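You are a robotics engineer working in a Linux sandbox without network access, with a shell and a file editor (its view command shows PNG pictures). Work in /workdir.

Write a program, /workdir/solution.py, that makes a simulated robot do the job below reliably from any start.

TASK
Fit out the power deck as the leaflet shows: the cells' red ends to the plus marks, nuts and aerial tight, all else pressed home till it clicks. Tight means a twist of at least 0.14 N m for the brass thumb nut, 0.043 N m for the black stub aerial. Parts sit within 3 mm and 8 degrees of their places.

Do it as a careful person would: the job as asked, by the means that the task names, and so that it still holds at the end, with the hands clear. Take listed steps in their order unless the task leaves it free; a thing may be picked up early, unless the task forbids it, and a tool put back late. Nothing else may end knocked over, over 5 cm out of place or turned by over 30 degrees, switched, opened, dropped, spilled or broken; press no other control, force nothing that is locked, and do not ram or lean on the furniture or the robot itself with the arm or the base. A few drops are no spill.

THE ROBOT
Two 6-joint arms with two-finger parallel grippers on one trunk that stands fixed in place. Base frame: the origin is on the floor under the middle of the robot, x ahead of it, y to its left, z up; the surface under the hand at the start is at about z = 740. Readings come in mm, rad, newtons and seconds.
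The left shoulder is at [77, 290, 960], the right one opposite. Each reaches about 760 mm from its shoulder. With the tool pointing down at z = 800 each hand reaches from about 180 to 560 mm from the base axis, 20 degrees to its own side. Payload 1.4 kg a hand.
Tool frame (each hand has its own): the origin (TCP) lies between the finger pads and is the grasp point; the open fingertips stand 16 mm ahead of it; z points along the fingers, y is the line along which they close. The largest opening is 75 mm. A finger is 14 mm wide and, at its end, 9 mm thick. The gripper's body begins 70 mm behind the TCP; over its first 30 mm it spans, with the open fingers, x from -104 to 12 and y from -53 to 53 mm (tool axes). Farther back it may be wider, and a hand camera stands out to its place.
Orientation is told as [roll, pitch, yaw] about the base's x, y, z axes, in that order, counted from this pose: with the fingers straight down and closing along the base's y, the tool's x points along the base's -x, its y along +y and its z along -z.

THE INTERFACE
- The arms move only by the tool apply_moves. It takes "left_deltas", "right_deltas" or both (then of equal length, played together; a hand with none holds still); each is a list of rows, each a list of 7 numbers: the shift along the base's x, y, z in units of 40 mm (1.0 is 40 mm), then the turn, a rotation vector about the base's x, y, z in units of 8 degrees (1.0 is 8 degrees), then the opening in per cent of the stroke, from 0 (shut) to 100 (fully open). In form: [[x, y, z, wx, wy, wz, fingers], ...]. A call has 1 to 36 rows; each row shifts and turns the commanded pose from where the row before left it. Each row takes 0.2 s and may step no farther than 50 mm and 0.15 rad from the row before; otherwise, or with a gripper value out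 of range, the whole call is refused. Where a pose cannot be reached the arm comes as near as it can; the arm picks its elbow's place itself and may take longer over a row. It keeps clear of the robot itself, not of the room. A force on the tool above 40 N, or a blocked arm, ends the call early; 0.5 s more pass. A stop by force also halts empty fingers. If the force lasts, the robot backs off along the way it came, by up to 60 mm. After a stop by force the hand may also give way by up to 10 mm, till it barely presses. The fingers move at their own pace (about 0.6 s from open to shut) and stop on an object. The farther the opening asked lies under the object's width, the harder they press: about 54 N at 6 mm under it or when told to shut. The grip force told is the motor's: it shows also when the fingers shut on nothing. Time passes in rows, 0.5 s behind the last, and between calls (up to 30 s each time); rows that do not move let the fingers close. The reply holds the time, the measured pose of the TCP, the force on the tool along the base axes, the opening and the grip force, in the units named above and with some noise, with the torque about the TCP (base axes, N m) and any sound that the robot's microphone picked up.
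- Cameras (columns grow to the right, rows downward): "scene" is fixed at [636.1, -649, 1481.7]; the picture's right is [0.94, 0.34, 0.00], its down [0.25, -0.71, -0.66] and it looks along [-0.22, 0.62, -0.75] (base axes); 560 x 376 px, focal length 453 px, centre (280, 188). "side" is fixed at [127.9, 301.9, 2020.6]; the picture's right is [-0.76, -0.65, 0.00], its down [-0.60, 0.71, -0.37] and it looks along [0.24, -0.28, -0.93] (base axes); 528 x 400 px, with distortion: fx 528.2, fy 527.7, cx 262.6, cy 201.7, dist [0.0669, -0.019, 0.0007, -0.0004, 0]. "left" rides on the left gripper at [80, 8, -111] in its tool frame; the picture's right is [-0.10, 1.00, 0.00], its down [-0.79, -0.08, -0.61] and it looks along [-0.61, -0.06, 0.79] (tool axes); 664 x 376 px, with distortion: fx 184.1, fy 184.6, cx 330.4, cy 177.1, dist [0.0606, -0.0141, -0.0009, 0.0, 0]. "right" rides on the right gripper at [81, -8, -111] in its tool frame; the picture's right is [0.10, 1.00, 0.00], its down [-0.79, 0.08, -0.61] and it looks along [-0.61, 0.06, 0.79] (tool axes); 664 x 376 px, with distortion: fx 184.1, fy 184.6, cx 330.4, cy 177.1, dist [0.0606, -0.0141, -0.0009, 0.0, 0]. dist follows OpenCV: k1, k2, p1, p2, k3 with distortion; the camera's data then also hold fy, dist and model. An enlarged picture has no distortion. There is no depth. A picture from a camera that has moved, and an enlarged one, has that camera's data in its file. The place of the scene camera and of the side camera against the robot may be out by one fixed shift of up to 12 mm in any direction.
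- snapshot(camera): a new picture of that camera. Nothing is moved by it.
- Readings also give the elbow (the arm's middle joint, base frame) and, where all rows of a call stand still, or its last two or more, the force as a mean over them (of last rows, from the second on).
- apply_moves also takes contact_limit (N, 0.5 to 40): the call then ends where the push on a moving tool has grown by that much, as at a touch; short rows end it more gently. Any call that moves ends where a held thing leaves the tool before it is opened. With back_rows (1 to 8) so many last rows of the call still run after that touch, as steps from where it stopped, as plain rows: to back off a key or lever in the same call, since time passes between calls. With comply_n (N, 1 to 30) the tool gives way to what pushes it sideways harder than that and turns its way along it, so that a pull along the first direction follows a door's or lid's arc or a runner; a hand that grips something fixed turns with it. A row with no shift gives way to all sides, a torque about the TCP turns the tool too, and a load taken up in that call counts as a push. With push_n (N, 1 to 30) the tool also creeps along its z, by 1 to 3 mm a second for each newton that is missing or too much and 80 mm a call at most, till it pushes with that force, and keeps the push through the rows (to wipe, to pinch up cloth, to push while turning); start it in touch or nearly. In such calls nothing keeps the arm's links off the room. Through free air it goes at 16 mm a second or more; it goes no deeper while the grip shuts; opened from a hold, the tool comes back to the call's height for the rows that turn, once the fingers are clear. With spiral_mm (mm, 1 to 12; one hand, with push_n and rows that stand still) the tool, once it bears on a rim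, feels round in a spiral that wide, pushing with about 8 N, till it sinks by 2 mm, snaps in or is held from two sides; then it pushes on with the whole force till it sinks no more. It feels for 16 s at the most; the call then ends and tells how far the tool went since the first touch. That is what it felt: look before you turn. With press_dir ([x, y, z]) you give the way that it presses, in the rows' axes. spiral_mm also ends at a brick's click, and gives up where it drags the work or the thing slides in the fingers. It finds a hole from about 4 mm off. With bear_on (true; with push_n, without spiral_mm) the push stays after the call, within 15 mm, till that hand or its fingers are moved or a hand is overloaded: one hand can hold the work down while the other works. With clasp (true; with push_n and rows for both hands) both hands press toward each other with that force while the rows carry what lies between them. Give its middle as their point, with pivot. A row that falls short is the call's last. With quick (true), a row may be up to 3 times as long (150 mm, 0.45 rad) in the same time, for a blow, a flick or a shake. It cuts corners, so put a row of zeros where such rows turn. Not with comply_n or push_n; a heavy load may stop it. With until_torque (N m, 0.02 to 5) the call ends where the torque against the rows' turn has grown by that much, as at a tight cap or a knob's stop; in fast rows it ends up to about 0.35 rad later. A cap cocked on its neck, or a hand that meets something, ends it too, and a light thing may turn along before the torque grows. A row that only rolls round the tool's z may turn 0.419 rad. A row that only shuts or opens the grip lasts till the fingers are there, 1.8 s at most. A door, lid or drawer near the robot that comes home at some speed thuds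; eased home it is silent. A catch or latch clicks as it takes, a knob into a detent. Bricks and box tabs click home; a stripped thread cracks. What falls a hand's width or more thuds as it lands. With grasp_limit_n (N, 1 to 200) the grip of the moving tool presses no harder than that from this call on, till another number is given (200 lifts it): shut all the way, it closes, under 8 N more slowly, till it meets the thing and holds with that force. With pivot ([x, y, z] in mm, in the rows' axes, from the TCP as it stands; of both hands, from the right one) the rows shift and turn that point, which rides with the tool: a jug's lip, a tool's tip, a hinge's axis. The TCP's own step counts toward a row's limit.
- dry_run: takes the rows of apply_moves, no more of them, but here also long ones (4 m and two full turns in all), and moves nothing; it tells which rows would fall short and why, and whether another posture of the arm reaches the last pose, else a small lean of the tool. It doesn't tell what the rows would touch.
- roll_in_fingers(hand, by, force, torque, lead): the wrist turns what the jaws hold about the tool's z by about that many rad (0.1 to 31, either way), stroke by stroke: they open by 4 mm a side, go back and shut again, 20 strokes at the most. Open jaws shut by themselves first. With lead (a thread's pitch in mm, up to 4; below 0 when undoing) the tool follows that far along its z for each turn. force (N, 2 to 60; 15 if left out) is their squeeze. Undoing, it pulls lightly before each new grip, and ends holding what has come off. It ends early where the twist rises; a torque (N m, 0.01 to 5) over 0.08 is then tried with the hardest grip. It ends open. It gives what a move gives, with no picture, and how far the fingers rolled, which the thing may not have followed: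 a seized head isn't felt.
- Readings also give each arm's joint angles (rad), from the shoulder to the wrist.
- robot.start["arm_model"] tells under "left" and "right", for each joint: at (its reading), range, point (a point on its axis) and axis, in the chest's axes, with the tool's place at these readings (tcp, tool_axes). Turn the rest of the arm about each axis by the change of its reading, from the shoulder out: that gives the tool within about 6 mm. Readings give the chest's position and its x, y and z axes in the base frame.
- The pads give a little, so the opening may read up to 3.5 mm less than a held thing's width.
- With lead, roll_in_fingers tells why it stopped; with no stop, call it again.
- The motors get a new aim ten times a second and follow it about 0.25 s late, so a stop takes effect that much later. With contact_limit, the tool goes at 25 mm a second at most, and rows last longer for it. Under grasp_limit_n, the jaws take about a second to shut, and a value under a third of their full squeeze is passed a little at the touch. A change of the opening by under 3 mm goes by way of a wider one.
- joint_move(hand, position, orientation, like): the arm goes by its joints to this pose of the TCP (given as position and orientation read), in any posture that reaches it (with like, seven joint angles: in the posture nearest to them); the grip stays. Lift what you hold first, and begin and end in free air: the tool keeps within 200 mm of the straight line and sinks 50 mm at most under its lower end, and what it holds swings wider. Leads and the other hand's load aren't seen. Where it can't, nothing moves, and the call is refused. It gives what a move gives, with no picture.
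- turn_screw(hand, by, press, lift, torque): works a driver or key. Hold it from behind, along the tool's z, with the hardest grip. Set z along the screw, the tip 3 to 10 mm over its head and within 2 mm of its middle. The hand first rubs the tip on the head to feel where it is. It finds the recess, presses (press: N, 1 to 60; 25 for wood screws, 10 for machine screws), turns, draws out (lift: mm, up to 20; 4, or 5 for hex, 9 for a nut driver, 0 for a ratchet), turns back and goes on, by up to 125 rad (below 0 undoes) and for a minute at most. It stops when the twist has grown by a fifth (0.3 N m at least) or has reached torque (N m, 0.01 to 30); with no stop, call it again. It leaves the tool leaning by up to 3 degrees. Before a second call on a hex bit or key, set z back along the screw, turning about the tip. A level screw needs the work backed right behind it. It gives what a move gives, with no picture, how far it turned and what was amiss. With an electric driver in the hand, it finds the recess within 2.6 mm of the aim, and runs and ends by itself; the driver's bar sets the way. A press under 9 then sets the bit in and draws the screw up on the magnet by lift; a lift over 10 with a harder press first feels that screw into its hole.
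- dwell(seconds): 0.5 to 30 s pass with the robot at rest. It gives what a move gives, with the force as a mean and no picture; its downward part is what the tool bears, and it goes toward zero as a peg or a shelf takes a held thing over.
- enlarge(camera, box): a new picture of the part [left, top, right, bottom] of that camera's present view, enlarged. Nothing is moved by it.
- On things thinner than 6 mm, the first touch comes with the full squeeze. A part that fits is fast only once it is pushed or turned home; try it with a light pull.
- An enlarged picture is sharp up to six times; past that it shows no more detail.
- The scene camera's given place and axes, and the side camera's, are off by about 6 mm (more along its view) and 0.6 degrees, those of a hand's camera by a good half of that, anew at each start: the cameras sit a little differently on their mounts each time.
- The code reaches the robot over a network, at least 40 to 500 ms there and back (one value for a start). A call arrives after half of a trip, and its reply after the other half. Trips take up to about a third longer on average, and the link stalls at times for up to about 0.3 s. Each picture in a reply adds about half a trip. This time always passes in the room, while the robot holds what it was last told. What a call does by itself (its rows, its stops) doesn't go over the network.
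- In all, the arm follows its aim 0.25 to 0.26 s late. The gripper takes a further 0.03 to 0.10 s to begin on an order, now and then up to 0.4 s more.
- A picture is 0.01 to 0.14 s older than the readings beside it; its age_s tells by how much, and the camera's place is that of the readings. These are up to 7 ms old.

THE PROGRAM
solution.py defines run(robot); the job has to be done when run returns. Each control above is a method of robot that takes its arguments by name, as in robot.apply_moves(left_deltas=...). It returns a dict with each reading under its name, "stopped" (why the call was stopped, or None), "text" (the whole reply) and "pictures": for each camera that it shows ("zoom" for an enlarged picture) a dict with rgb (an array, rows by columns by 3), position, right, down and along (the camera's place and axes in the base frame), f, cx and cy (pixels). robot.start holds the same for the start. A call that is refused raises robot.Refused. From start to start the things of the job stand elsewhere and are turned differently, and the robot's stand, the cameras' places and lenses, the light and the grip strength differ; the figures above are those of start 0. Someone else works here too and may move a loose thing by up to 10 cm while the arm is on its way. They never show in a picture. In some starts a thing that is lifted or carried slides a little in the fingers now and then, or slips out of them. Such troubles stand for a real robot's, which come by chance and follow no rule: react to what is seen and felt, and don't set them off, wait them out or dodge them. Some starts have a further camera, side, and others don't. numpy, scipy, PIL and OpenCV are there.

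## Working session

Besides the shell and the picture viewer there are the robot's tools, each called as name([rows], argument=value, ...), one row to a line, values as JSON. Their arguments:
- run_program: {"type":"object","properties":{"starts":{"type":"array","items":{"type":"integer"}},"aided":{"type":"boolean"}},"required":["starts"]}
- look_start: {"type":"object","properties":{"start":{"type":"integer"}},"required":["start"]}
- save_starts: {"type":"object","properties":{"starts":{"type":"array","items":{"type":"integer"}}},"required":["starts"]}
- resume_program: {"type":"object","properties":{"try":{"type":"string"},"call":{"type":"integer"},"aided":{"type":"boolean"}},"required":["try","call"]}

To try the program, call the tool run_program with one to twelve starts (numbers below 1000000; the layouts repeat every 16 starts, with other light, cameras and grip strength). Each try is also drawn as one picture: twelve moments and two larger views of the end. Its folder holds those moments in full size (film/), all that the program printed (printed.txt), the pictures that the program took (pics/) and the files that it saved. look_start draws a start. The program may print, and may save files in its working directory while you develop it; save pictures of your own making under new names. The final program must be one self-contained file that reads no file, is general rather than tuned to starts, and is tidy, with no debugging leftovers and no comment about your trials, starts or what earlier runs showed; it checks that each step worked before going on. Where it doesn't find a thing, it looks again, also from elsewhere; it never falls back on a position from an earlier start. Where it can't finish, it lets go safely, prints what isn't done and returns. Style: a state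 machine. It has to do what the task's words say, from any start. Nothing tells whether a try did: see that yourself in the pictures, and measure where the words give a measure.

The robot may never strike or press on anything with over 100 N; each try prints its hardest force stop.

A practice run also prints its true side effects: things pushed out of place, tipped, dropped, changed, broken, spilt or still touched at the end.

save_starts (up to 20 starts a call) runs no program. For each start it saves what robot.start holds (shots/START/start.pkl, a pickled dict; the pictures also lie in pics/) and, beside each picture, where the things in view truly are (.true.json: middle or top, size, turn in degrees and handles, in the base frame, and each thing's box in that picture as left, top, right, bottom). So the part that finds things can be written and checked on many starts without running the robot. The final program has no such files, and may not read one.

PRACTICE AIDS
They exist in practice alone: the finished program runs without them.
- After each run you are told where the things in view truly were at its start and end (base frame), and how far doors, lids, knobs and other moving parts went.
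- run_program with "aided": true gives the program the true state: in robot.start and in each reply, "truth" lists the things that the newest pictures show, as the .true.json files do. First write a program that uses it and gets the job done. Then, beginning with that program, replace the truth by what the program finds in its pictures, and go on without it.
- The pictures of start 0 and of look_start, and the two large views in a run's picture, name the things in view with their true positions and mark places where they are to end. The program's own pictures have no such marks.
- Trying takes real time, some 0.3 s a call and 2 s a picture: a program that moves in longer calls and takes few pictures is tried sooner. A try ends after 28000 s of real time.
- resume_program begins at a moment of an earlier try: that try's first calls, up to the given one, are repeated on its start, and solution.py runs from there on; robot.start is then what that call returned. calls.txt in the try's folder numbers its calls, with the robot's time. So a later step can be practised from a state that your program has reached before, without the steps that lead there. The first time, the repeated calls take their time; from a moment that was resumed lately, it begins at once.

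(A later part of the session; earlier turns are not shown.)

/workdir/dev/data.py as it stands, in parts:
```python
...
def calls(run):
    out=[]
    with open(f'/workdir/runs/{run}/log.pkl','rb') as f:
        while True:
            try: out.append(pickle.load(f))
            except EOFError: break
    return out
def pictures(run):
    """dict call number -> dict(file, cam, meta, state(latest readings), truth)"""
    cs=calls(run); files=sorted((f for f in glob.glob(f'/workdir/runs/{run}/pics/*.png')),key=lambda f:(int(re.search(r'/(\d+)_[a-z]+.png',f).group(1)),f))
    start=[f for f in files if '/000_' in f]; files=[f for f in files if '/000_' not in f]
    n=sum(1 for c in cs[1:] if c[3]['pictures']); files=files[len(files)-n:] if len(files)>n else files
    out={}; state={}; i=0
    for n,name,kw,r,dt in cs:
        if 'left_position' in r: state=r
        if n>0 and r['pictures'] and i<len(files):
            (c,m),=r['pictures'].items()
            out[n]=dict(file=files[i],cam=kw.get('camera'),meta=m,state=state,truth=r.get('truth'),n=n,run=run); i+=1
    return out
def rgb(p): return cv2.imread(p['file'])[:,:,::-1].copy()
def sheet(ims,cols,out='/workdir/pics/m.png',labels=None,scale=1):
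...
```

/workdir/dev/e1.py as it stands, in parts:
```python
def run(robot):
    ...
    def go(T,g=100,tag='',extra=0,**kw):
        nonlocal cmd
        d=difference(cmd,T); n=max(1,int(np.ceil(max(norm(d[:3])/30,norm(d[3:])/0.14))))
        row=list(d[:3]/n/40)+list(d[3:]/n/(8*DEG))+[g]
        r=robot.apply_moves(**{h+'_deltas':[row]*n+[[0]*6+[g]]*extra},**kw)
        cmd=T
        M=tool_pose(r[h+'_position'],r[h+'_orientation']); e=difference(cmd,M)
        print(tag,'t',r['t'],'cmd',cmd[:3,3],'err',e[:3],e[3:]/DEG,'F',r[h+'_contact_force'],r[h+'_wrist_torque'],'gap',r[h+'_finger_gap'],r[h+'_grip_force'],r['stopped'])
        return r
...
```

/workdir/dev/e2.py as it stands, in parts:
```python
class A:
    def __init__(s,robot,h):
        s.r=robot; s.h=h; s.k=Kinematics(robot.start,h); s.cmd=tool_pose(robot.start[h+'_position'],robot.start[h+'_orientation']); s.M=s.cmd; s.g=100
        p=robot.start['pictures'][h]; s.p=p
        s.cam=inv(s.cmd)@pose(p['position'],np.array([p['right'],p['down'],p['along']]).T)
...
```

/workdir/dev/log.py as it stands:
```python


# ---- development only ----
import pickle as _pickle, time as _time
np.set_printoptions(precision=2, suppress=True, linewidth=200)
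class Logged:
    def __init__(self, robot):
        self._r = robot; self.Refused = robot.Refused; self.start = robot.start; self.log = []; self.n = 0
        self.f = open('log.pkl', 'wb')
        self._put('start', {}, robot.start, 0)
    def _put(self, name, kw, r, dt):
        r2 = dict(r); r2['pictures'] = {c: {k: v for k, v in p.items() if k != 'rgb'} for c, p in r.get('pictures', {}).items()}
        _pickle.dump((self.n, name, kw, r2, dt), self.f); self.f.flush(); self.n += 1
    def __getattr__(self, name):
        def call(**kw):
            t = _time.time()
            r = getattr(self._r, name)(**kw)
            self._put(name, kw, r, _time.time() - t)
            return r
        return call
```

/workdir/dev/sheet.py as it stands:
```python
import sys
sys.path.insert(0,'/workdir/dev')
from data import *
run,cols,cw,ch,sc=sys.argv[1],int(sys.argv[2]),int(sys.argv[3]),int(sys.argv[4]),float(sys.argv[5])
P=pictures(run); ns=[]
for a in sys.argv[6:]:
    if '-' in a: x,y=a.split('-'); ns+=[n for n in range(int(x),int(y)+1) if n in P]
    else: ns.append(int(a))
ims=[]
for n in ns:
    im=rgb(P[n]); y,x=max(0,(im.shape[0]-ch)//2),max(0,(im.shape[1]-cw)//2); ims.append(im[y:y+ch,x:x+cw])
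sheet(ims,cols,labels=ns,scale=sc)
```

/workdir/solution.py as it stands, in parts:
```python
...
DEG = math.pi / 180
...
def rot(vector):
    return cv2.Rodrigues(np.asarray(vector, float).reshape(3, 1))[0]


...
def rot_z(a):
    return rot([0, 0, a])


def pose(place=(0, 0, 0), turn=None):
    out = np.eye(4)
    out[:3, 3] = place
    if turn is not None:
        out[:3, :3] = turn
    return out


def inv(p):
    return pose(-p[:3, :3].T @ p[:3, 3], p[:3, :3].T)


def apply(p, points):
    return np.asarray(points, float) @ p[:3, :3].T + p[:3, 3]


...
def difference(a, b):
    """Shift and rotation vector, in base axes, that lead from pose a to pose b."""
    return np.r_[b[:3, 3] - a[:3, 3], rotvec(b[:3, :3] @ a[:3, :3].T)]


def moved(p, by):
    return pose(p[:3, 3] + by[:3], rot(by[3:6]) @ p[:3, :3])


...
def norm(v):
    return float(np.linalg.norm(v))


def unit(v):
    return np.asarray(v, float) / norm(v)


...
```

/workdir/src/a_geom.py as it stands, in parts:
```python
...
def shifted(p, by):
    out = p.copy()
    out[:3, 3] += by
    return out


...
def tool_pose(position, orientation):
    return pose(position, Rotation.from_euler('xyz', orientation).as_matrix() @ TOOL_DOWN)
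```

View /workdir/pics/m.png

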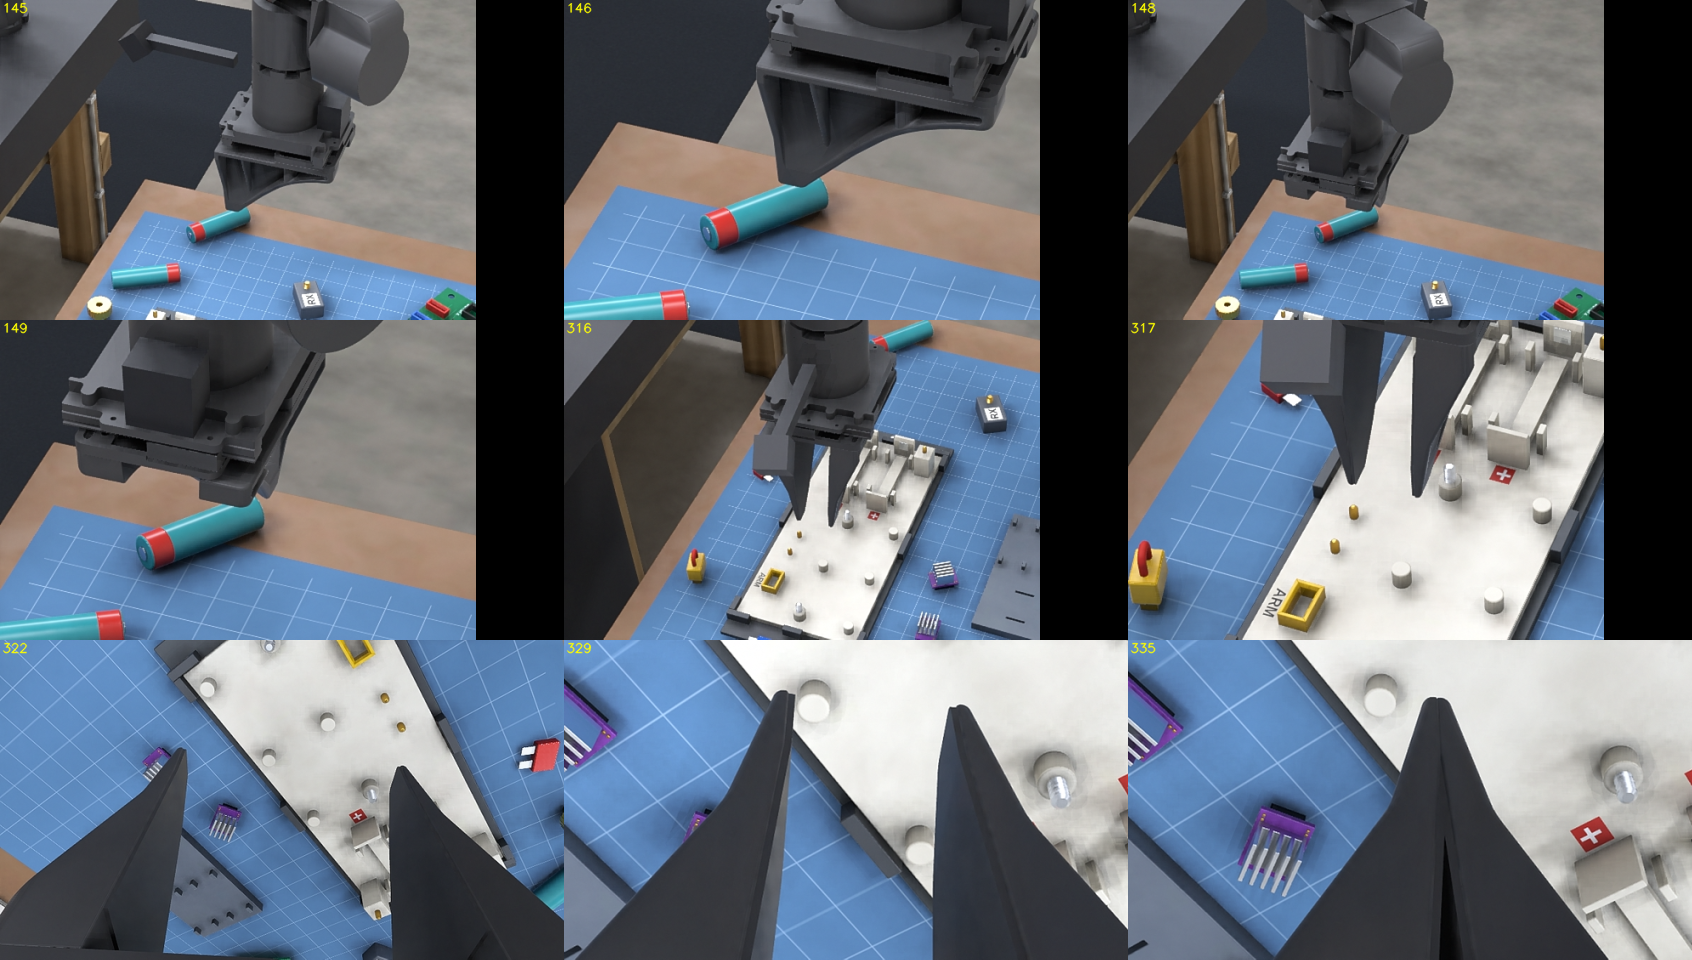

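```bash
cd /workdir
cat > src/c_shapes.py <<'EOF'


# ---------------------------------------------------------------------------
# Shapes: things are made of convex solids whose edges may be rounded
# ---------------------------------------------------------------------------

class Solid:
    """The hull of two rings of corners, grown all round by `rounding`."""

    def __init__(self, lower, upper, colour, rounding=0.0, smooth=False, trust=1.0, crease=0.4):
        self.rings = np.array([lower, upper], float)
        self.colour, self.rounding, self.smooth = colour, rounding, smooth
        self.trust, self.crease = trust, crease

    def placed(self, where):
        return Solid(*apply(where, self.rings), self.colour, self.rounding, self.smooth, self.trust, self.crease)

    def normals(self):
        """Outward normals of the sides, then of the lower and the upper end."""
        lower, upper = self.rings
        ahead, above = np.roll(lower, -1, 0), np.roll(upper, -1, 0)
        sides = np.cross(above - lower, upper - ahead)
        ends = [np.cross(ring - ring[0], np.roll(ring, -1, 0) - ring[0]).sum(0) for ring in self.rings]
        normals = np.vstack([sides, -ends[0], ends[1]])
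        return normals / np.linalg.norm(normals, axis=1, keepdims=True)

    def faces(self):
        lower, upper = self.rings
        return [*np.stack([lower, np.roll(lower, -1, 0), np.roll(upper, -1, 0), upper], 1), lower, upper]


def box(x, y, width, depth, z0, z1, colour, rounding=0.0, **look):
    corners = np.array([[-1, -1], [1, -1], [1, 1], [-1, 1]]) * [width / 2 - rounding, depth / 2 - rounding] + [x, y]
    return Solid(*(np.c_[corners, np.full(4, z)] for z in (z0 + rounding, z1 - rounding)), colour, rounding, **look)


def cylinder(x, y, diameter, z0, z1, colour, rounding=0.0, top=None, sides=24, **look):
    angles = np.arange(sides) * 2 * math.pi / sides
    circle = np.c_[np.cos(angles), np.sin(angles)] / math.cos(math.pi / sides) ** 0.6
    rings = [np.c_[circle * (d / 2 - rounding) + [x, y], np.full(sides, z)]
             for d, z in ((diameter, z0 + rounding), (top or diameter, z1 - rounding))]
    return Solid(*rings, colour, rounding, smooth=True, **look)


def patch(x, y, width, depth, z, colour, trust=1.0):
    """A flat mark on a level face."""
    return box(x, y, width, depth, z, z + 0.02, colour, trust=trust, crease=0)


def spot(x, y, diameter, z, colour, trust=1.0):
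    """A round mark or hole on a level face."""
    return cylinder(x, y, diameter, z, z + 0.02, colour, trust=trust, crease=0)


class Shape:
    """Solids in one frame, with points along their edges to be matched against pictures."""

    def __init__(self, solids, spacing=1.2, counts=None):
        self.solids = solids
        self.corners = np.vstack([s.rings.reshape(-1, 3) for s in solids])
        edges, planes, self.first_plane = [], [], []
        for index, solid in enumerate(solids):
            normals, (lower, upper) = solid.normals(), solid.rings
            n, sides = len(lower), normals[:-2]
            for a, b, other, crease in ((lower, np.roll(lower, -1, 0), normals[[-2] * n], solid.crease),
                                        (upper, np.roll(upper, -1, 0), normals[[-1] * n], solid.crease),
                                        (lower, upper, np.roll(sides, 1, 0), 0 if solid.smooth else solid.crease)):
                edges.append(np.c_[a, b, sides, other, np.tile([solid.rounding, solid.trust, crease, index], (n, 1))])
            anchors = np.vstack([lower, lower[:1], upper[:1]])
            self.first_plane.append(sum(map(len, planes)))
            planes.append(np.c_[normals, (normals * anchors).sum(1) + 0.55 * solid.rounding - 0.06])
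        edges, self.planes = np.vstack(edges), np.vstack(planes)
        lengths = np.linalg.norm(edges[:, 3:6] - edges[:, :3], axis=1)
        self.counts = np.diff(np.round(np.r_[0, np.cumsum(lengths)] / spacing)).astype(int) if counts is None else counts
        which = np.repeat(np.arange(len(edges)), self.counts)
        along = (np.arange(len(which)) - (np.cumsum(self.counts) - self.counts)[which] + 0.5) / self.counts[which]
        e = edges[which]
        self.points = e[:, :3] + (e[:, 3:6] - e[:, :3]) * along[:, None]
        self.tangents = (e[:, 3:6] - e[:, :3]) / lengths[which, None]
        self.face_a, self.face_b = e[:, 6:9], e[:, 9:12]
        self.rounding, self.trust, self.crease = e[:, 12:15].T
        self.owner = e[:, 15].astype(int)

    def edges_from(self, eye):
        """Every edge point as it shows from `eye`, its outward direction and its weight (0 if it faces away)."""
        view = eye - self.points
        sees_a, sees_b = (self.face_a * view).sum(1) > 0, (self.face_b * view).sum(1) > 0
        middle = self.face_a + self.face_b
        middle /= np.linalg.norm(middle, axis=1, keepdims=True)
        outward = np.cross(self.tangents, view)
        outward /= np.linalg.norm(outward, axis=1, keepdims=True) * np.where((outward * middle).sum(1) < 0, -1, 1)[:, None]
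        outline = sees_a != sees_b
        points = self.points + self.rounding[:, None] * np.where(outline[:, None], outward, middle)
        return points, outward, self.trust * np.where(outline, 1.0, self.crease * sees_a), outline

    def crossings(self, origins, directions, grow=0.0):
        """Where rays enter and leave each solid, in lengths of their direction vectors."""
        normals = self.planes[:, :3].T.astype(np.float32)
        room = (self.planes[:, 3] + grow).astype(np.float32) - origins.astype(np.float32) @ normals
        speed = directions.astype(np.float32) @ normals
        speed[speed == 0] = 1e-9
        when = room / speed
        return (np.maximum.reduceat(np.where(speed < 0, when, -np.inf), self.first_plane, axis=1),
                np.minimum.reduceat(np.where(speed > 0, when, np.inf), self.first_plane, axis=1))

    def hides(self, points, eye, grow=0.0):
        enter, leave = self.crossings(points, eye - points, grow)
        return ((enter < leave) & (leave > 0.001) & (enter < 1)).any(1)

    def distance(self, points):
        """About how far each point lies outside the shape; negative inside."""
        outside = points.astype(np.float32) @ self.planes[:, :3].T.astype(np.float32) - self.planes[:, 3].astype(np.float32)
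        return np.maximum.reduceat(outside, self.first_plane, axis=1).min(1)
EOF
cat > src/d_vision.py <<'EOF'


# ---------------------------------------------------------------------------
# Vision: fitting shapes to the edges in a picture
# ---------------------------------------------------------------------------

class Picture:
    """An undistorted picture and its pinhole camera."""

    def __init__(self, data):
        self.rgb = np.ascontiguousarray(data['rgb'], np.float32)
        self.f, self.centre = float(data['f']), np.array([data['cx'], data['cy']], float) - 0.5
        axes = Rotation.from_matrix(np.array([data['right'], data['down'], data['along']]).T).as_matrix()
        self.told = pose(data['position'], axes)
        self.size = np.array(self.rgb.shape[1::-1])
        self.soft = cv2.GaussianBlur(self.rgb, (0, 0), 0.7)

    def pixels(self, points):
        """Where points given in the camera's frame show."""
        return points[..., :2] / np.maximum(points[..., 2:], 1.0) * self.f + self.centre

    def rays(self, pixels):
        pixels = np.asarray(pixels, float)
        return np.concatenate([(pixels - self.centre) / self.f, np.ones(pixels.shape[:-1] + (1,))], -1)

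    def contains(self, pixels, border=0):
        return ((pixels >= border) & (pixels <= self.size - 1 - border)).all(-1)

    def sample(self, pixels):
        grid = np.ascontiguousarray(pixels, np.float32)
        return cv2.remap(self.soft, grid, None, cv2.INTER_LINEAR, borderMode=cv2.BORDER_REPLICATE)


class Outline:
    """The edge points of a shape that show in a picture; `blockers` are (shape, pose, margin) in the camera's frame."""

    def __init__(self, picture, shape, where, blockers=(), most=900, border=3):
        eye = inv(where)[:3, 3]
        points, outward, weight, is_outline = shape.edges_from(eye)
        seen = apply(where, points)
        end_on = np.abs((shape.tangents * (points - eye)).sum(1)) > 0.97 * np.linalg.norm(points - eye, axis=1)
        index = np.flatnonzero((weight > 0) & ~end_on & (seen[:, 2] > 20) & picture.contains(picture.pixels(seen), border))
        if len(index) > 2 * most:
            index = index[np.linspace(0, len(index) - 1, 2 * most).astype(int)]
        index = index[~shape.hides(points[index], eye)]
        for other, place, margin in blockers:
            into = inv(place)
            index = index[~other.hides(apply(into, seen[index]), into[:3, 3], margin)]
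        self.picture, self.index = picture, index
        self.points, self.outward, self.tangents = points[index], outward[index], shape.tangents[index]
        self.weight, self.is_outline = weight[index], is_outline[index]

    def __len__(self):
        return len(self.index)

    def project(self, where):
        """The points in the camera's frame, their pixels and the edges' outward normals in the picture."""
        seen = apply(where, self.points)
        pixels = self.picture.pixels(seen)
        along = self.picture.pixels(seen + 0.1 * self.tangents @ where[:3, :3].T) - pixels
        normals = np.c_[along[:, 1], -along[:, 0]] / np.linalg.norm(along, axis=1, keepdims=True)
        across = self.picture.pixels(seen + 0.1 * self.outward @ where[:3, :3].T) - pixels
        return seen, pixels, normals * np.where((normals * across).sum(1) < 0, -1, 1)[:, None]


def edge_candidates(picture, pixels, normals, reach, keep=3):
    """The strongest colour steps across each edge point: their offsets in pixels and their strengths."""
    steps = np.arange(-reach - 2, reach + 3)
    line = pixels[:, None] + steps[:, None] * normals[:, None]
    along = np.c_[-normals[:, 1], normals[:, 0]][:, None]
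    profile = sum(picture.sample(line + k * along) for k in (-2, 0, 2)) / 3
    slope = np.linalg.norm(profile[:, 2:] - profile[:, :-2], axis=2) / 2
    before, here, after = slope[:, :-2], slope[:, 1:-1], slope[:, 2:]
    peaks = np.where((here >= before) & (here > after), here, 0)
    best = np.argsort(-peaks, axis=1)[:, :keep]
    before, here, after, strength = (np.take_along_axis(a, best, 1) for a in (before, here, after, peaks))
    return best - reach + np.clip((after - before) / np.maximum(2 * (2 * here - before - after), 1e-6), -0.5, 0.5), strength


def edge_jacobian(picture, seen, normals, pivot):
    """How the edge points move along their normals as the shape shifts and turns about `pivot`."""
    depth = seen[:, 2:]
    shift = picture.f / depth * np.c_[normals, -(normals * seen[:, :2]).sum(1, keepdims=True) / depth]
    return np.c_[shift, np.cross(seen - pivot, shift)]


def spread(axes, shift, turn):
    """Information matrix of a pose known to within `shift` mm and `turn` degrees along the given axes."""
    both = np.kron(np.eye(2), axes[:3, :3])
    return both @ np.diag(1 / np.r_[np.ones(3) * shift, np.ones(3) * turn * DEG] ** 2) @ both.T


class Fit:
    """A shape's pose in the camera's frame, drawn from `guess` to the picture's edges and held by a prior."""

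    def __init__(self, picture, shape, guess, prior, information, blockers=(), reaches=(8, 4, 3), most=900):
        self.pose, self.score, self.count, self.information = guess, 0.0, 0, information
        for reach in reaches:
            self.outline = outline = Outline(picture, shape, self.pose, blockers, most)
            if len(outline) < 12:
                return
            _, pixels, normals = outline.project(self.pose)
            offsets, strength = edge_candidates(picture, pixels, normals, reach)
            targets = (pixels * normals).sum(1, keepdims=True) + offsets
            sure = strength ** 2 / (strength ** 2 + 5.0 ** 2)
            sure *= np.sqrt(strength / np.maximum(strength.max(1, keepdims=True), 1e-6))
            for width in np.geomspace(reach * 0.6, max(0.9, reach * 0.2), 5):
                seen = apply(self.pose, outline.points)
                errors = targets - (picture.pixels(seen) * normals).sum(1, keepdims=True)
                belief = sure / (1 + (errors / width) ** 2) ** 2
                pick = belief.argmax(1)[:, None]
                error, belief = np.take_along_axis(errors, pick, 1)[:, 0], np.take_along_axis(belief, pick, 1)[:, 0]
                jacobian = edge_jacobian(picture, seen, normals, self.pose[:3, 3])
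                noise = 0.6 ** 2 + (0.22 * picture.f / seen[:, 2]) ** 2
                weighted = jacobian.T * (belief * outline.weight / noise)
                self.evidence = weighted @ jacobian
                self.information = self.evidence + information
                pull = weighted @ error + information @ difference(self.pose, prior)
                self.pose = moved(self.pose, np.linalg.solve(self.information, pull))
        self.error, self.belief, self.count = error, belief, len(outline)
        matched = (np.abs(errors) < 1.5) & (strength > 3.0)
        self.score = float(np.average(matched.any(1), weights=outline.weight))


class EdgeMap:
    """How well each pixel of a shrunken picture looks like an edge, for each of several directions."""

    DIRECTIONS = 12

    def __init__(self, picture, shrink):
        self.picture, self.shrink = picture, shrink
        small = cv2.resize(picture.rgb, None, fx=1 / shrink, fy=1 / shrink, interpolation=cv2.INTER_AREA)
        small = cv2.GaussianBlur(small, (0, 0), 0.7)
        gx, gy = (cv2.Sobel(small, cv2.CV_32F, *order, scale=1 / 8) for order in ((1, 0), (0, 1)))
        xx, xy, yy = (gx * gx).sum(2), (gx * gy).sum(2), (gy * gy).sum(2)
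        self.maps = []
        for angle in np.arange(self.DIRECTIONS) * math.pi / self.DIRECTIONS:
            c, s = math.cos(angle), math.sin(angle)
            across = c * c * xx + 2 * c * s * xy + s * s * yy
            aligned = (across / (xx + yy + 1e-3)) ** 4
            self.maps.append((aligned * np.sqrt(np.maximum(across, 0) / (across + 12.0 ** 2))).astype(np.float32))
        self.padded = {}

    def scores(self, pixels, normals, weights, reach):
        """The mean edge response for every shift of up to `reach` shrunken pixels."""
        if reach not in self.padded:
            self.padded[reach] = [cv2.copyMakeBorder(m, *[reach + 1] * 4, cv2.BORDER_CONSTANT, value=0.08) for m in self.maps]
        maps, side = self.padded[reach], 2 * reach + 1
        spots = np.round((pixels + 0.5) / self.shrink - 0.5).astype(int) + 1
        ways = np.round(np.arctan2(normals[:, 1], normals[:, 0]) / math.pi * self.DIRECTIONS).astype(int) % self.DIRECTIONS
        total = np.zeros((side, side), np.float32)
        for (x, y), way, weight in zip(spots.tolist(), ways.tolist(), weights.tolist()):
            total = cv2.scaleAdd(maps[way][y:y + side, x:x + side], weight, total)
        return total / max(weights.sum(), 1e-6)


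def swung(picture, where, shift):
    """The pose turned about the camera so that the picture's middle shifts by so many pixels."""
    a, b = unit(picture.rays(picture.size / 2)), unit(picture.rays(picture.size / 2 + shift))
    return pose(turn=rot(np.cross(a, b))) @ where


def search(picture, shape, guesses, radius, blockers=(), keep=3, shrink=2):
    """The best matches of a shape's edges within `radius` pixels of the guessed poses, best first."""
    edges, reach, found = EdgeMap(picture, shrink), int(radius / shrink), []
    for guess in guesses:
        outline = Outline(picture, shape, guess, blockers, most=200)
        if len(outline) < 12:
            continue
        _, pixels, normals = outline.project(guess)
        scores = edges.scores(pixels, normals, outline.weight, reach)
        for _ in range(2):
            _, score, _, at = cv2.minMaxLoc(scores)
            found.append((score, swung(picture, guess, (np.array(at) - reach) * shrink)))
            cv2.circle(scores, at, 4, 0, -1)
    found.sort(key=lambda item: -item[0])
    return found[:keep]
EOF
cat > dev/v.py <<'EOF'
import sys,glob
sys.path.insert(0,'/workdir/dev')
from data import *
for f in sorted(glob.glob('/workdir/src/[a-z]_*.py')): exec(compile(open(f).read(),f,'exec'))
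np.set_printoptions(precision=2,suppress=True,linewidth=200)
def pic(p):
    m=dict(p['meta']); m['rgb']=rgb(p); return Picture(m)
def overlay(picture,items,scale=2,blockers=(),crop=None):
    im=cv2.resize(picture.rgb.astype(np.uint8),None,fx=scale,fy=scale,interpolation=cv2.INTER_CUBIC)
    allp=[]
    for k,(shape,where) in enumerate(items):
        o=Outline(picture,shape,where,blockers,most=5000,border=0)
        if not len(o): continue
        _,px,_=o.project(where); allp.append(px)
        for (x,y),ol in zip((px+0.5)*scale-0.5,o.is_outline):
            cv2.circle(im,(int(x*16),int(y*16)),14,[(255,0,255),(0,255,0),(255,255,0)][k%3] if ol else (0,255,255),-1,cv2.LINE_AA,4)
    if crop and allp:
        c=((allp[0].min(0)+allp[0].max(0))/2*scale).astype(int); h=int(crop*scale/2)
        x=int(np.clip(c[0]-h,0,max(0,im.shape[1]-2*h))); y=int(np.clip(c[1]-h,0,max(0,im.shape[0]-2*h))); im=im[y:y+2*h,x:x+2*h]
    return im
def rectify(picture,where,z,x0,x1,y0,y1,s=5,grid=10):
    xs=np.arange(x0,x1,1/s); ys=np.arange(y1,y0,-1/s); X,Y=np.meshgrid(xs,ys)
    px=picture.pixels(apply(where,np.stack([X,Y,np.full_like(X,z)],-1)))
    im=cv2.remap(picture.rgb,px.astype(np.float32),None,cv2.INTER_CUBIC).clip(0,255).astype(np.uint8)
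    if grid:
        for x in range(int(np.ceil(x0/grid)*grid),int(x1),grid):
            for y in range(int(np.ceil(y0/grid)*grid),int(y1),grid): cv2.circle(im,(int((x-x0)*s),int((y1-y)*s)),1,(255,0,255),-1)
            if x%20==0: cv2.putText(im,str(x),(int((x-x0)*s)-8,im.shape[0]-3),0,0.35,(255,255,0),1)
        for y in range(int(np.ceil(y0/20)*20),int(y1),20): cv2.putText(im,str(y),(0,int((y1-y)*s)+4),0,0.35,(255,255,0),1)
    return im
def dbg(run):
    out=[]
    for l in open(f'/workdir/runs/{run}/dbg.txt'):
        if l[0].isdigit(): out.append((int(l.split()[0]),l.split()[1],l))
    return out
EOF
cat > t1.py <<'EOF'
exec(open('dev/v.py').read())
P=pictures('006_start0')
D=pose([380,-60,748],rot_z(-90*DEG))
C=(230,228,220)
sh=Shape([box(0,0,220,100,-0.05,0,C,crease=0),patch(-22.5,17,9,9,0,C),patch(-22.5,-17,9,9,0,C),box(74,-32.5,20,12,0,7,C)])
ims=[]
for n in [178,208,223,34,196,211]:
    p=pic(P[n]); g=inv(p.told)@D
    f=search(p,sh,[g@pose(turn=rot_z(a*DEG)) for a in (-4,-2,0,2,4)],60)
    F=Fit(p,sh,f[0][1],f[0][1],spread(g,10,3),reaches=(12,8,4,3))
    print(n,f[0][0],F.score,difference(p.told,D@inv(F.pose))*[1,1,1,57,57,57])
    ims.append(rectify(p,F.pose,0,-130,130,-65,65,s=3.8))
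sheet(ims,2)
EOF
python3 t1.py
```

```text
178 0.46330334988965727 0.46938775510204084 [-2.58  0.32 -0.76 -2.92 -5.39 -4.13]
208 0.4010900900726786 0.7229502059153874 [22.96 -0.9   4.84 -2.75  2.31  3.91]
223 0.5350820514795149 0.7566273932253313 [19.56 -7.49  1.   -1.35  1.69  4.16]
34 0.6435615308357008 0.8328173374613003 [-4.92  0.19 -8.05  2.14 -1.62 -1.42]
196 0.5404417551108424 0.777511961722488 [ 9.7  -1.57  2.78 -3.32 -2.58  3.96]
211 0.5598733526859025 0.8872416891284814 [13.32  8.53  1.42 -2.93 -1.29  3.85]
```

View /workdir/pics/m.png

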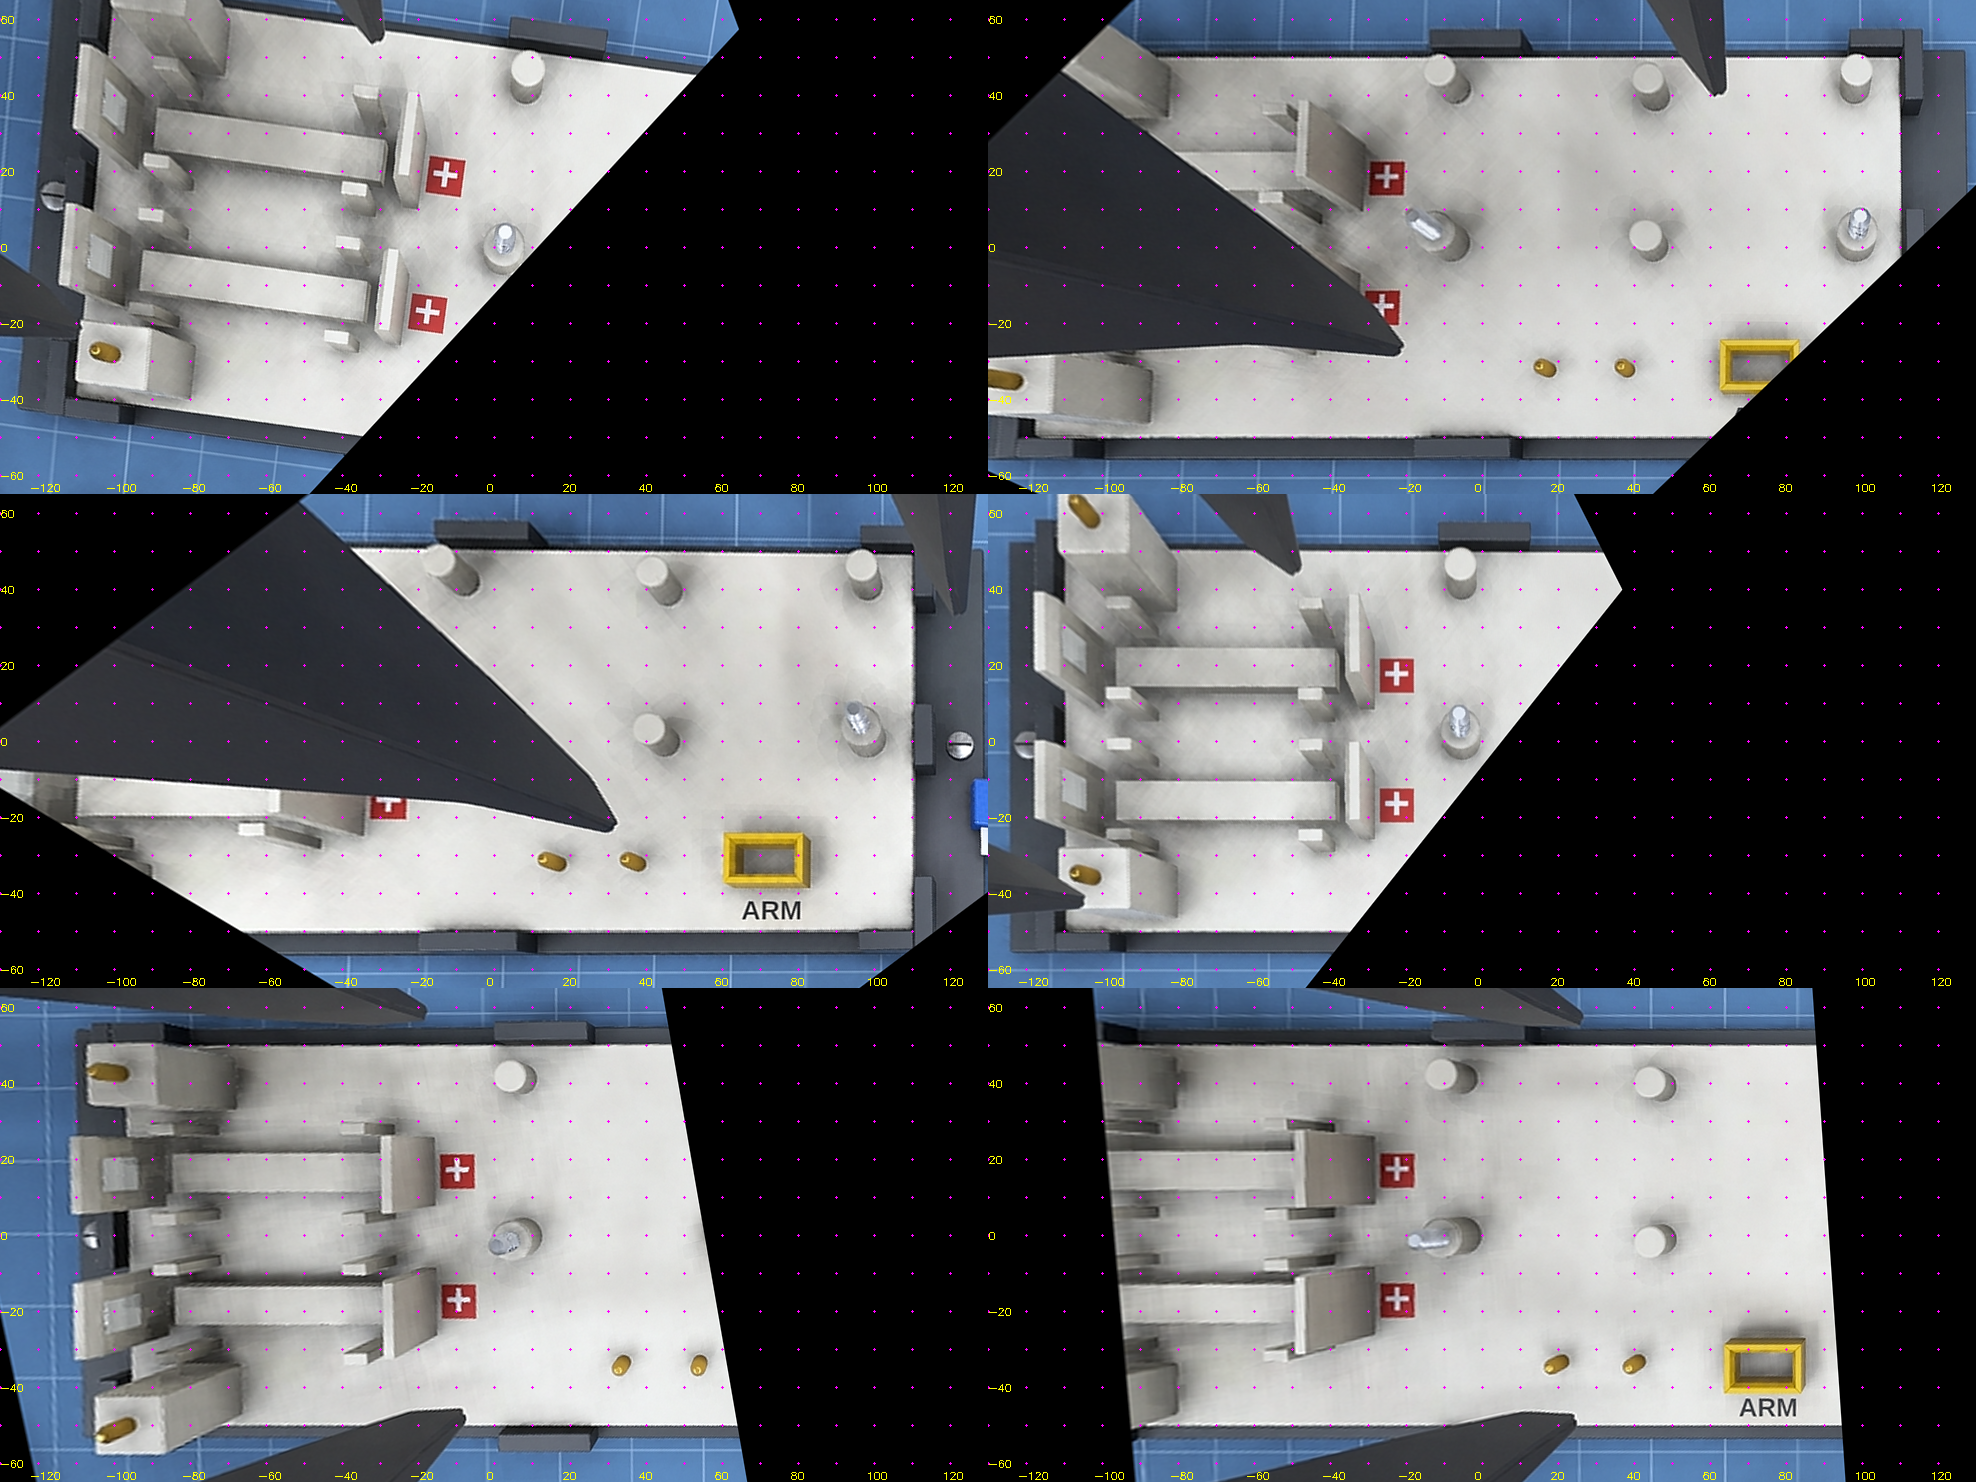

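```bash
cd /workdir; cat > dev/ba.py <<'EOF'
exec(open('/workdir/dev/v.py').read())
import json,os,time
CREAM,DARK,BRASS,STEEL,RED,WHITE=(215,213,205),(55,58,66),(190,150,40),(175,178,185),(190,40,40),(230,230,235)
YELLOW,GREEN,BLACK,BLUE,TEAL,ORANGE,PURPLE,GREY=(205,165,30),(25,115,70),(35,36,40),(40,80,190),(45,145,160),(215,110,35),(115,45,150),(95,100,112)
def rough_fingers(gap):
    out=[]
    for s in (1,-1):
        def ring(z,x0,x1,t):
            ys=sorted([s*gap/2,s*(gap/2+t)]); return [[x0,ys[0],z],[x1,ys[0],z],[x1,ys[1],z],[x0,ys[1],z]]
        out+=[Solid(ring(-8,-28,9,9),ring(16,-6,6,3),DARK),Solid(ring(-65,-100,11,28),ring(-8,-28,9,9),DARK)]
    return Shape(out+[box(-46,0,116,110,-130,-62,DARK)],spacing=10)
def hand_blockers(p,picture,margin=5):
    if p['cam'] not in('left','right'): return []
    st=p['state']; h=p['cam']
    return [(rough_fingers(st[h+'_finger_gap']),inv(picture.told)@tool_pose(st[h+'_position'],st[h+'_orientation']),margin)]
def grid_terms(picture,G,blockers,reach,mat=None,pitch=20.0):
    """G: pose of the grid frame (z=0 on the table, lines at multiples of pitch) in the camera frame."""
    C=inv(G); rays=picture.rays([[0,0],[picture.size[0],0],picture.size,[0,picture.size[1]],picture.size/2])@C[:3,:3].T
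    c=C[:3,3]-rays[4]*C[2,3]/rays[4,2]; R=min(220,1.3*norm(c-C[:3,3])*picture.size[0]/2/picture.f+20)
    pts=[];tan=[]
    for ax in (0,1):
        ls=np.arange(np.ceil((c[ax]-R)/pitch),(c[ax]+R)/pitch)*pitch; al=np.arange(np.floor((c[1-ax]-R)/pitch)*pitch,c[1-ax]+R,pitch/8)+pitch/16
        al=al[np.abs((al+pitch/2)%pitch-pitch/2)>2]
        A,B=np.meshgrid(ls,al); q=np.zeros((A.size,3)); q[:,ax]=A.ravel(); q[:,1-ax]=B.ravel(); pts.append(q); tan.append(np.tile(np.eye(3)[1-ax],(len(q),1)))
    pts=np.vstack(pts); tan=np.vstack(tan); seen=apply(G,pts); px=picture.pixels(seen); k=picture.contains(px,4)&(seen[:,2]>20)
    pts,tan,seen,px=pts[k],tan[k],seen[k],px[k]
    if len(pts)>1500:
        k=np.random.RandomState(0).permutation(len(pts))[:1500]; pts,tan,seen,px=pts[k],tan[k],seen[k],px[k]
    for sh,pl,m in blockers:
        into=inv(pl); k=~sh.hides(apply(into,seen),into[:3,3],m+1); pts,tan,seen,px=pts[k],tan[k],seen[k],px[k]
    if len(pts)<10: return None
    al=picture.pixels(seen+0.1*tan@G[:3,:3].T)-px; al/=np.linalg.norm(al,axis=1,keepdims=True); nr=np.c_[al[:,1],-al[:,0]]
    st=np.arange(-reach-4,reach+5); line=px[:,None]+st[:,None]*nr[:,None]
    prof=sum(picture.sample(line+k*al[:,None]) for k in (-4,-2,0,2,4))/5
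    g=prof[...,0]+prof[...,1]; ridge=g[:,3:-3]-np.maximum(g[:,:-6],g[:,6:]); gg=g[:,3:-3]
    b=ridge[:,1:-1].argmax(1)+1; i=np.arange(len(b)); s=ridge[i,b]
    l,m,r=gg[i,b-1],gg[i,b],gg[i,b+1]; off=b-reach-1+np.clip((r-l)/np.maximum(2*(2*m-l-r),1e-6),-.7,.7)
    col=prof[i,b]; ok=(s>6)&(col[:,2]>1.25*col[:,0])&(col[:,2]>60)
    return seen[ok],nr[ok],off[ok],len(pts)
def edge_terms(picture,shape,X,blockers,reach):
    o=Outline(picture,shape,X,blockers,most=1500)
    if len(o)<8: return None
    seen,px,nr=o.project(X); off,s=edge_candidates(picture,px,nr,reach)
    sure=s**2/(s**2+25)*np.sqrt(s/np.maximum(s.max(1,keepdims=True),1e-6)); w=max(1.0,reach*0.4)
    bel=sure/(1+(off/w)**2)**2; k=bel.argmax(1); i=np.arange(len(k))
    return o,seen,nr,off[i,k],bel[i,k]*o.weight
def bundle(build,par,free,views,reaches,spacing=1.0,grid=None,sig=1.0,verbose=True):
    """views: dicts with picture, X (shape in camera), blockers. grid: name of pose function(par,view)->grid frame in the shape frame."""
    par=dict(par)
    for reach in reaches:
        sh=Shape(build(par),spacing); eps=0.05
        alts=[Shape(build({**par,k:par[k]+eps}),spacing,sh.counts) for k in free]
        n=len(free); H=np.eye(n)/sig**2*3; g=np.zeros(n); keep=[]; tot=[];gt=[]
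        for v in views:
            p,X=v['picture'],v['X']; t=edge_terms(p,sh,X,v['blockers'],reach)
            if t is None: continue
            o,seen,nr,e,w=t; J=edge_jacobian(p,seen,nr,X[:3,3]); eye=inv(X)[:3,3]
            Jp=np.stack([((a.edges_from(eye)[0][o.index]-o.points).clip(-3*eps,3*eps)@X[:3,:3].T*J[:,:3]).sum(1)/eps for a in alts],1) if n else np.zeros((len(e),0))
            v['score']=float(np.average((np.abs(e)<1.2)&(w>0.1*o.weight),weights=o.weight)); tot.append(np.sqrt((w*e*e).sum()/w.sum()))
            if grid:
                L=grid(par,v); G=X@L; t=grid_terms(p,G,v['blockers']+[(sh,X,1)],max(3,reach))
                if t is not None and len(t[0])>5:
                    s2,n2,e2,cnt=t; J2=edge_jacobian(p,s2,n2,X[:3,3]); loc=apply(inv(G),s2)
                    Jp2=np.stack([((apply(X@grid({**par,k:par[k]+eps},v),loc)-s2)*J2[:,:3]).sum(1)/eps for k in free],1) if n else np.zeros((len(e2),0))
                    w2=2/(1+(e2/max(0.7,reach*0.4))**2)**2; gt.append(np.median(np.abs(e2))); v['grid']=(len(e2),gt[-1])
                    J=np.vstack([J,J2]); Jp=np.vstack([Jp,Jp2]); e=np.r_[e,e2]; w=np.r_[w,w2]
            A=(J.T*w)@J+spread(X,5,2); B=(J.T*w)@Jp; a=(J.T*w)@e; Ai=np.linalg.inv(A); v['cov']=Ai
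            H+=(Jp.T*w)@Jp-B.T@Ai@B; g+=(Jp.T*w)@e-B.T@Ai@a; keep.append((v,Ai,B,a))
        d=np.linalg.solve(H,g) if n else np.zeros(0)
        for k,x in zip(free,d): par[k]+=float(x)
        for v,Ai,B,a in keep: v['X']=moved(v['X'],Ai@(a-B@d))
    if verbose:
        sd=np.sqrt(np.diag(np.linalg.inv(H))) if n else []
        print('views',len(keep),'rms',round(np.mean(tot),2),'grid',round(np.median(gt),2) if gt else None,'score',round(np.mean([v['score'] for v,*_ in keep]),2),' '.join(f"{k}={par[k]:.2f}"+('?' if s>0.15 else '') for k,s in zip(free,sd)))
    return par
class NS:
    def __init__(s,d): s.__dict__=d
def load(name,default):
    f=f'/workdir/dev/par_{name}.json'
    return {**default,**json.load(open(f))} if os.path.exists(f) else dict(default)
def save(name,par): json.dump(par,open(f'/workdir/dev/par_{name}.json','w'))
DECKS={'006_start0':(380,-60),'006_start1':(380,40),'006_start3':(330,-10),'006_start9':(380,-110)}
EOF
cat > dev/m_deck.py <<'EOF'
DECK0=dict(L=220,W=100,jl=256,jw=108,bl=24,bt=4,by=52.5,bz=3,cx=104,cl=16,ex=112.5,el=16,ey=44,ew=20,sx=122,sd=7,
  px=-22.5,py=17,ps=9,x1=-6,x2=46,x3=98,y1=40,y0=0,d1=8,d2=10,h1=8,d3=5,h3=19,q1=20,q2=40,qy=-33,qd=4,qh=5,
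  ax=74,ay=-33,aw=21,ad=13,ah=6,tx=-89,ty=39,tw=16,th=24,td=4.5,tp=30,cc=-66,cy=17,bw=58,bd=10,bh=3,kx=25,ky=10.5,kw=6,kd=3,kh=14,wx=35.5,ww=3,wd=18,wh=16,wt=21,wf=2,gx=0,gy=0,mw=16,md=8)
def deck(par):
    p=NS(par); S=[box(0,0,p.L,p.W,-4,0,CREAM,0.4),box(0,0,p.jl,p.jw,-8,-4,DARK,0.4,trust=0.5)]
    for s in (1,-1):
        S+=[box(0,s*p.by,p.bl,p.bt,-4,p.bz,DARK,0.4,trust=0.5),box(s*p.ex,0,p.bt,p.el,-4,p.bz,DARK,0.4,trust=0.5),spot(s*p.sx,0,p.sd,-3.5,STEEL,0.3)]
        for t in (1,-1):
            S+=[box(t*p.cx,s*p.by,p.cl,p.bt,-4,p.bz,DARK,0.4,trust=0.5),box(t*p.ex,s*p.ey,p.bt,p.ew,-4,p.bz,DARK,0.4,trust=0.5)]
            S+=[box(p.cc+t*p.wx,s*p.cy,p.ww,p.wd,0,p.wh,CREAM,0.4,trust=0.4)]
            lo=box(p.cc+t*p.wx,s*p.cy,p.ww,p.wd,p.wh,p.wt,CREAM).rings; lo[1,:,0]+=t*p.wf
            S+=[Solid(*lo,CREAM,trust=0.4)]
            for u in (1,-1): S+=[box(p.cc+t*p.kx,s*p.cy+u*p.ky,p.kw,p.kd,0,p.kh,CREAM,0.4,trust=0.4)]
        S+=[patch(p.px,s*p.py,p.ps,p.ps,0.05,RED),box(p.tx,s*p.ty,p.tw,p.tw,0,p.th,CREAM,0.6,trust=0.5),cylinder(p.tx,s*p.ty,p.td,p.th-2,p.tp,BRASS,1.2,sides=12,crease=0),box(p.cc,s*p.cy,p.bw,p.bd,0,p.bh,CREAM,0.3,trust=0.4)]
    for x,y in ((p.x1,p.y1),(p.x2,p.y1),(p.x3,p.y1),(p.x2,p.y0)): S+=[cylinder(x,y,p.d1,0,p.h1,CREAM,0.5,sides=16,trust=0.5)]
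    for x in (p.x1,p.x3): S+=[cylinder(x,p.y0,p.d2,0,p.h1,CREAM,0.5,sides=16,trust=0.5),cylinder(x,p.y0,p.d3,p.h1,p.h3,STEEL,0.5,sides=12,trust=0.5)]
    for x in (p.q1,p.q2): S+=[cylinder(x,p.qy,p.qd,-1,p.qh,BRASS,1.0,sides=12,crease=0)]
    S+=[box(p.ax,p.ay,p.aw,p.ad,0,p.ah,YELLOW)]
    return S
def deck_grid(par,v): return pose([par['gx'],par['gy'],-8])
EOF
cat > t1.py <<'EOF'
exec(open('dev/ba.py').read()); exec(open('dev/m_deck.py').read())
par=load('deck',DECK0); sh=Shape(deck(par),1.5); views=[]
t0=time.time()
for run,(dx,dy) in DECKS.items():
    P=pictures(run); D=pose([dx,dy,748],rot_z(-90*DEG)); last=None
    for n,h,l in dbg(run):
        if ' deck ' not in l or n not in P: continue
        p=pic(P[n]); B=hand_blockers(P[n],p); g=inv(p.told)@D
        if l.split()[-1]=='2.5':
            c=apply(inv(g),[0,0,195])*[1,1,0]
            gs=[shifted(g@pose(c)@pose(turn=rot_z(a*DEG))@pose(-c),[0,0,dz]) for a in (-6,-3,0,3,6) for dz in (-10,0,10)]
            f=search(p,sh,gs,70,B,keep=3)
            F=max((Fit(p,sh,x,x,spread(g,10,3),B,reaches=(10,8,6,4,3)) for s,x in f),key=lambda F:F.score); last=F.pose
        else: F=Fit(p,sh,last,last,spread(g,1,1),B,reaches=(5,3))
        views.append(dict(run=run,n=n,h=h,z=l.split()[-1],X=F.pose,score=F.score))
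    print(run,time.time()-t0,np.array([v['score'] for v in views if v['run']==run and v['z']=='2.5']))
pickle.dump(views,open('dev/views_deck.pkl','wb'))
EOF
python3 t1.py
```

```text
006_start0 27.3822283744812 [0.76 0.76 0.75 0.69 0.65 0.7  0.69 0.71 0.71 0.75 0.71 0.73 0.77 0.77 0.78 0.78 0.73 0.75 0.78 0.84 0.75 0.72 0.71 0.7  0.71 0.72 0.73 0.76 0.8  0.75 0.82 0.79 0.83 0.78 0.79 0.79 0.78 0.8  0.7
 0.8 ]
006_start1 55.1351900100708 [0.74 0.74 0.71 0.7  0.76 0.67 0.7  0.73 0.77 0.81 0.73 0.77 0.75 0.76 0.78 0.75 0.74 0.77 0.79 0.74 0.77 0.68 0.71 0.77 0.72 0.73 0.73 0.79 0.77 0.72 0.79 0.8  0.79 0.78 0.83 0.77 0.76 0.79 0.76
 0.77]
006_start3 83.53095364570618 [0.68 0.76 0.76 0.68 0.72 0.73 0.71 0.75 0.75 0.73 0.7  0.74 0.8  0.74 0.79 0.72 0.73 0.79 0.76 0.78 0.67 0.64 0.69 0.63 0.63 0.6  0.67 0.71 0.76 0.67 0.74 0.69 0.73 0.74 0.75 0.76 0.72 0.69 0.66
 0.74]
006_start9 111.70397448539734 [0.69 0.77 0.74 0.72 0.69 0.71 0.72 0.68 0.75 0.74 0.67 0.73 0.76 0.76 0.79 0.76 0.75 0.79 0.73 0.81 0.76 0.73 0.69 0.73 0.69 0.67 0.69 0.75 0.79 0.77 0.75 0.79 0.75 0.74 0.77 0.76 0.74 0.74 0.77
 0.67]
```

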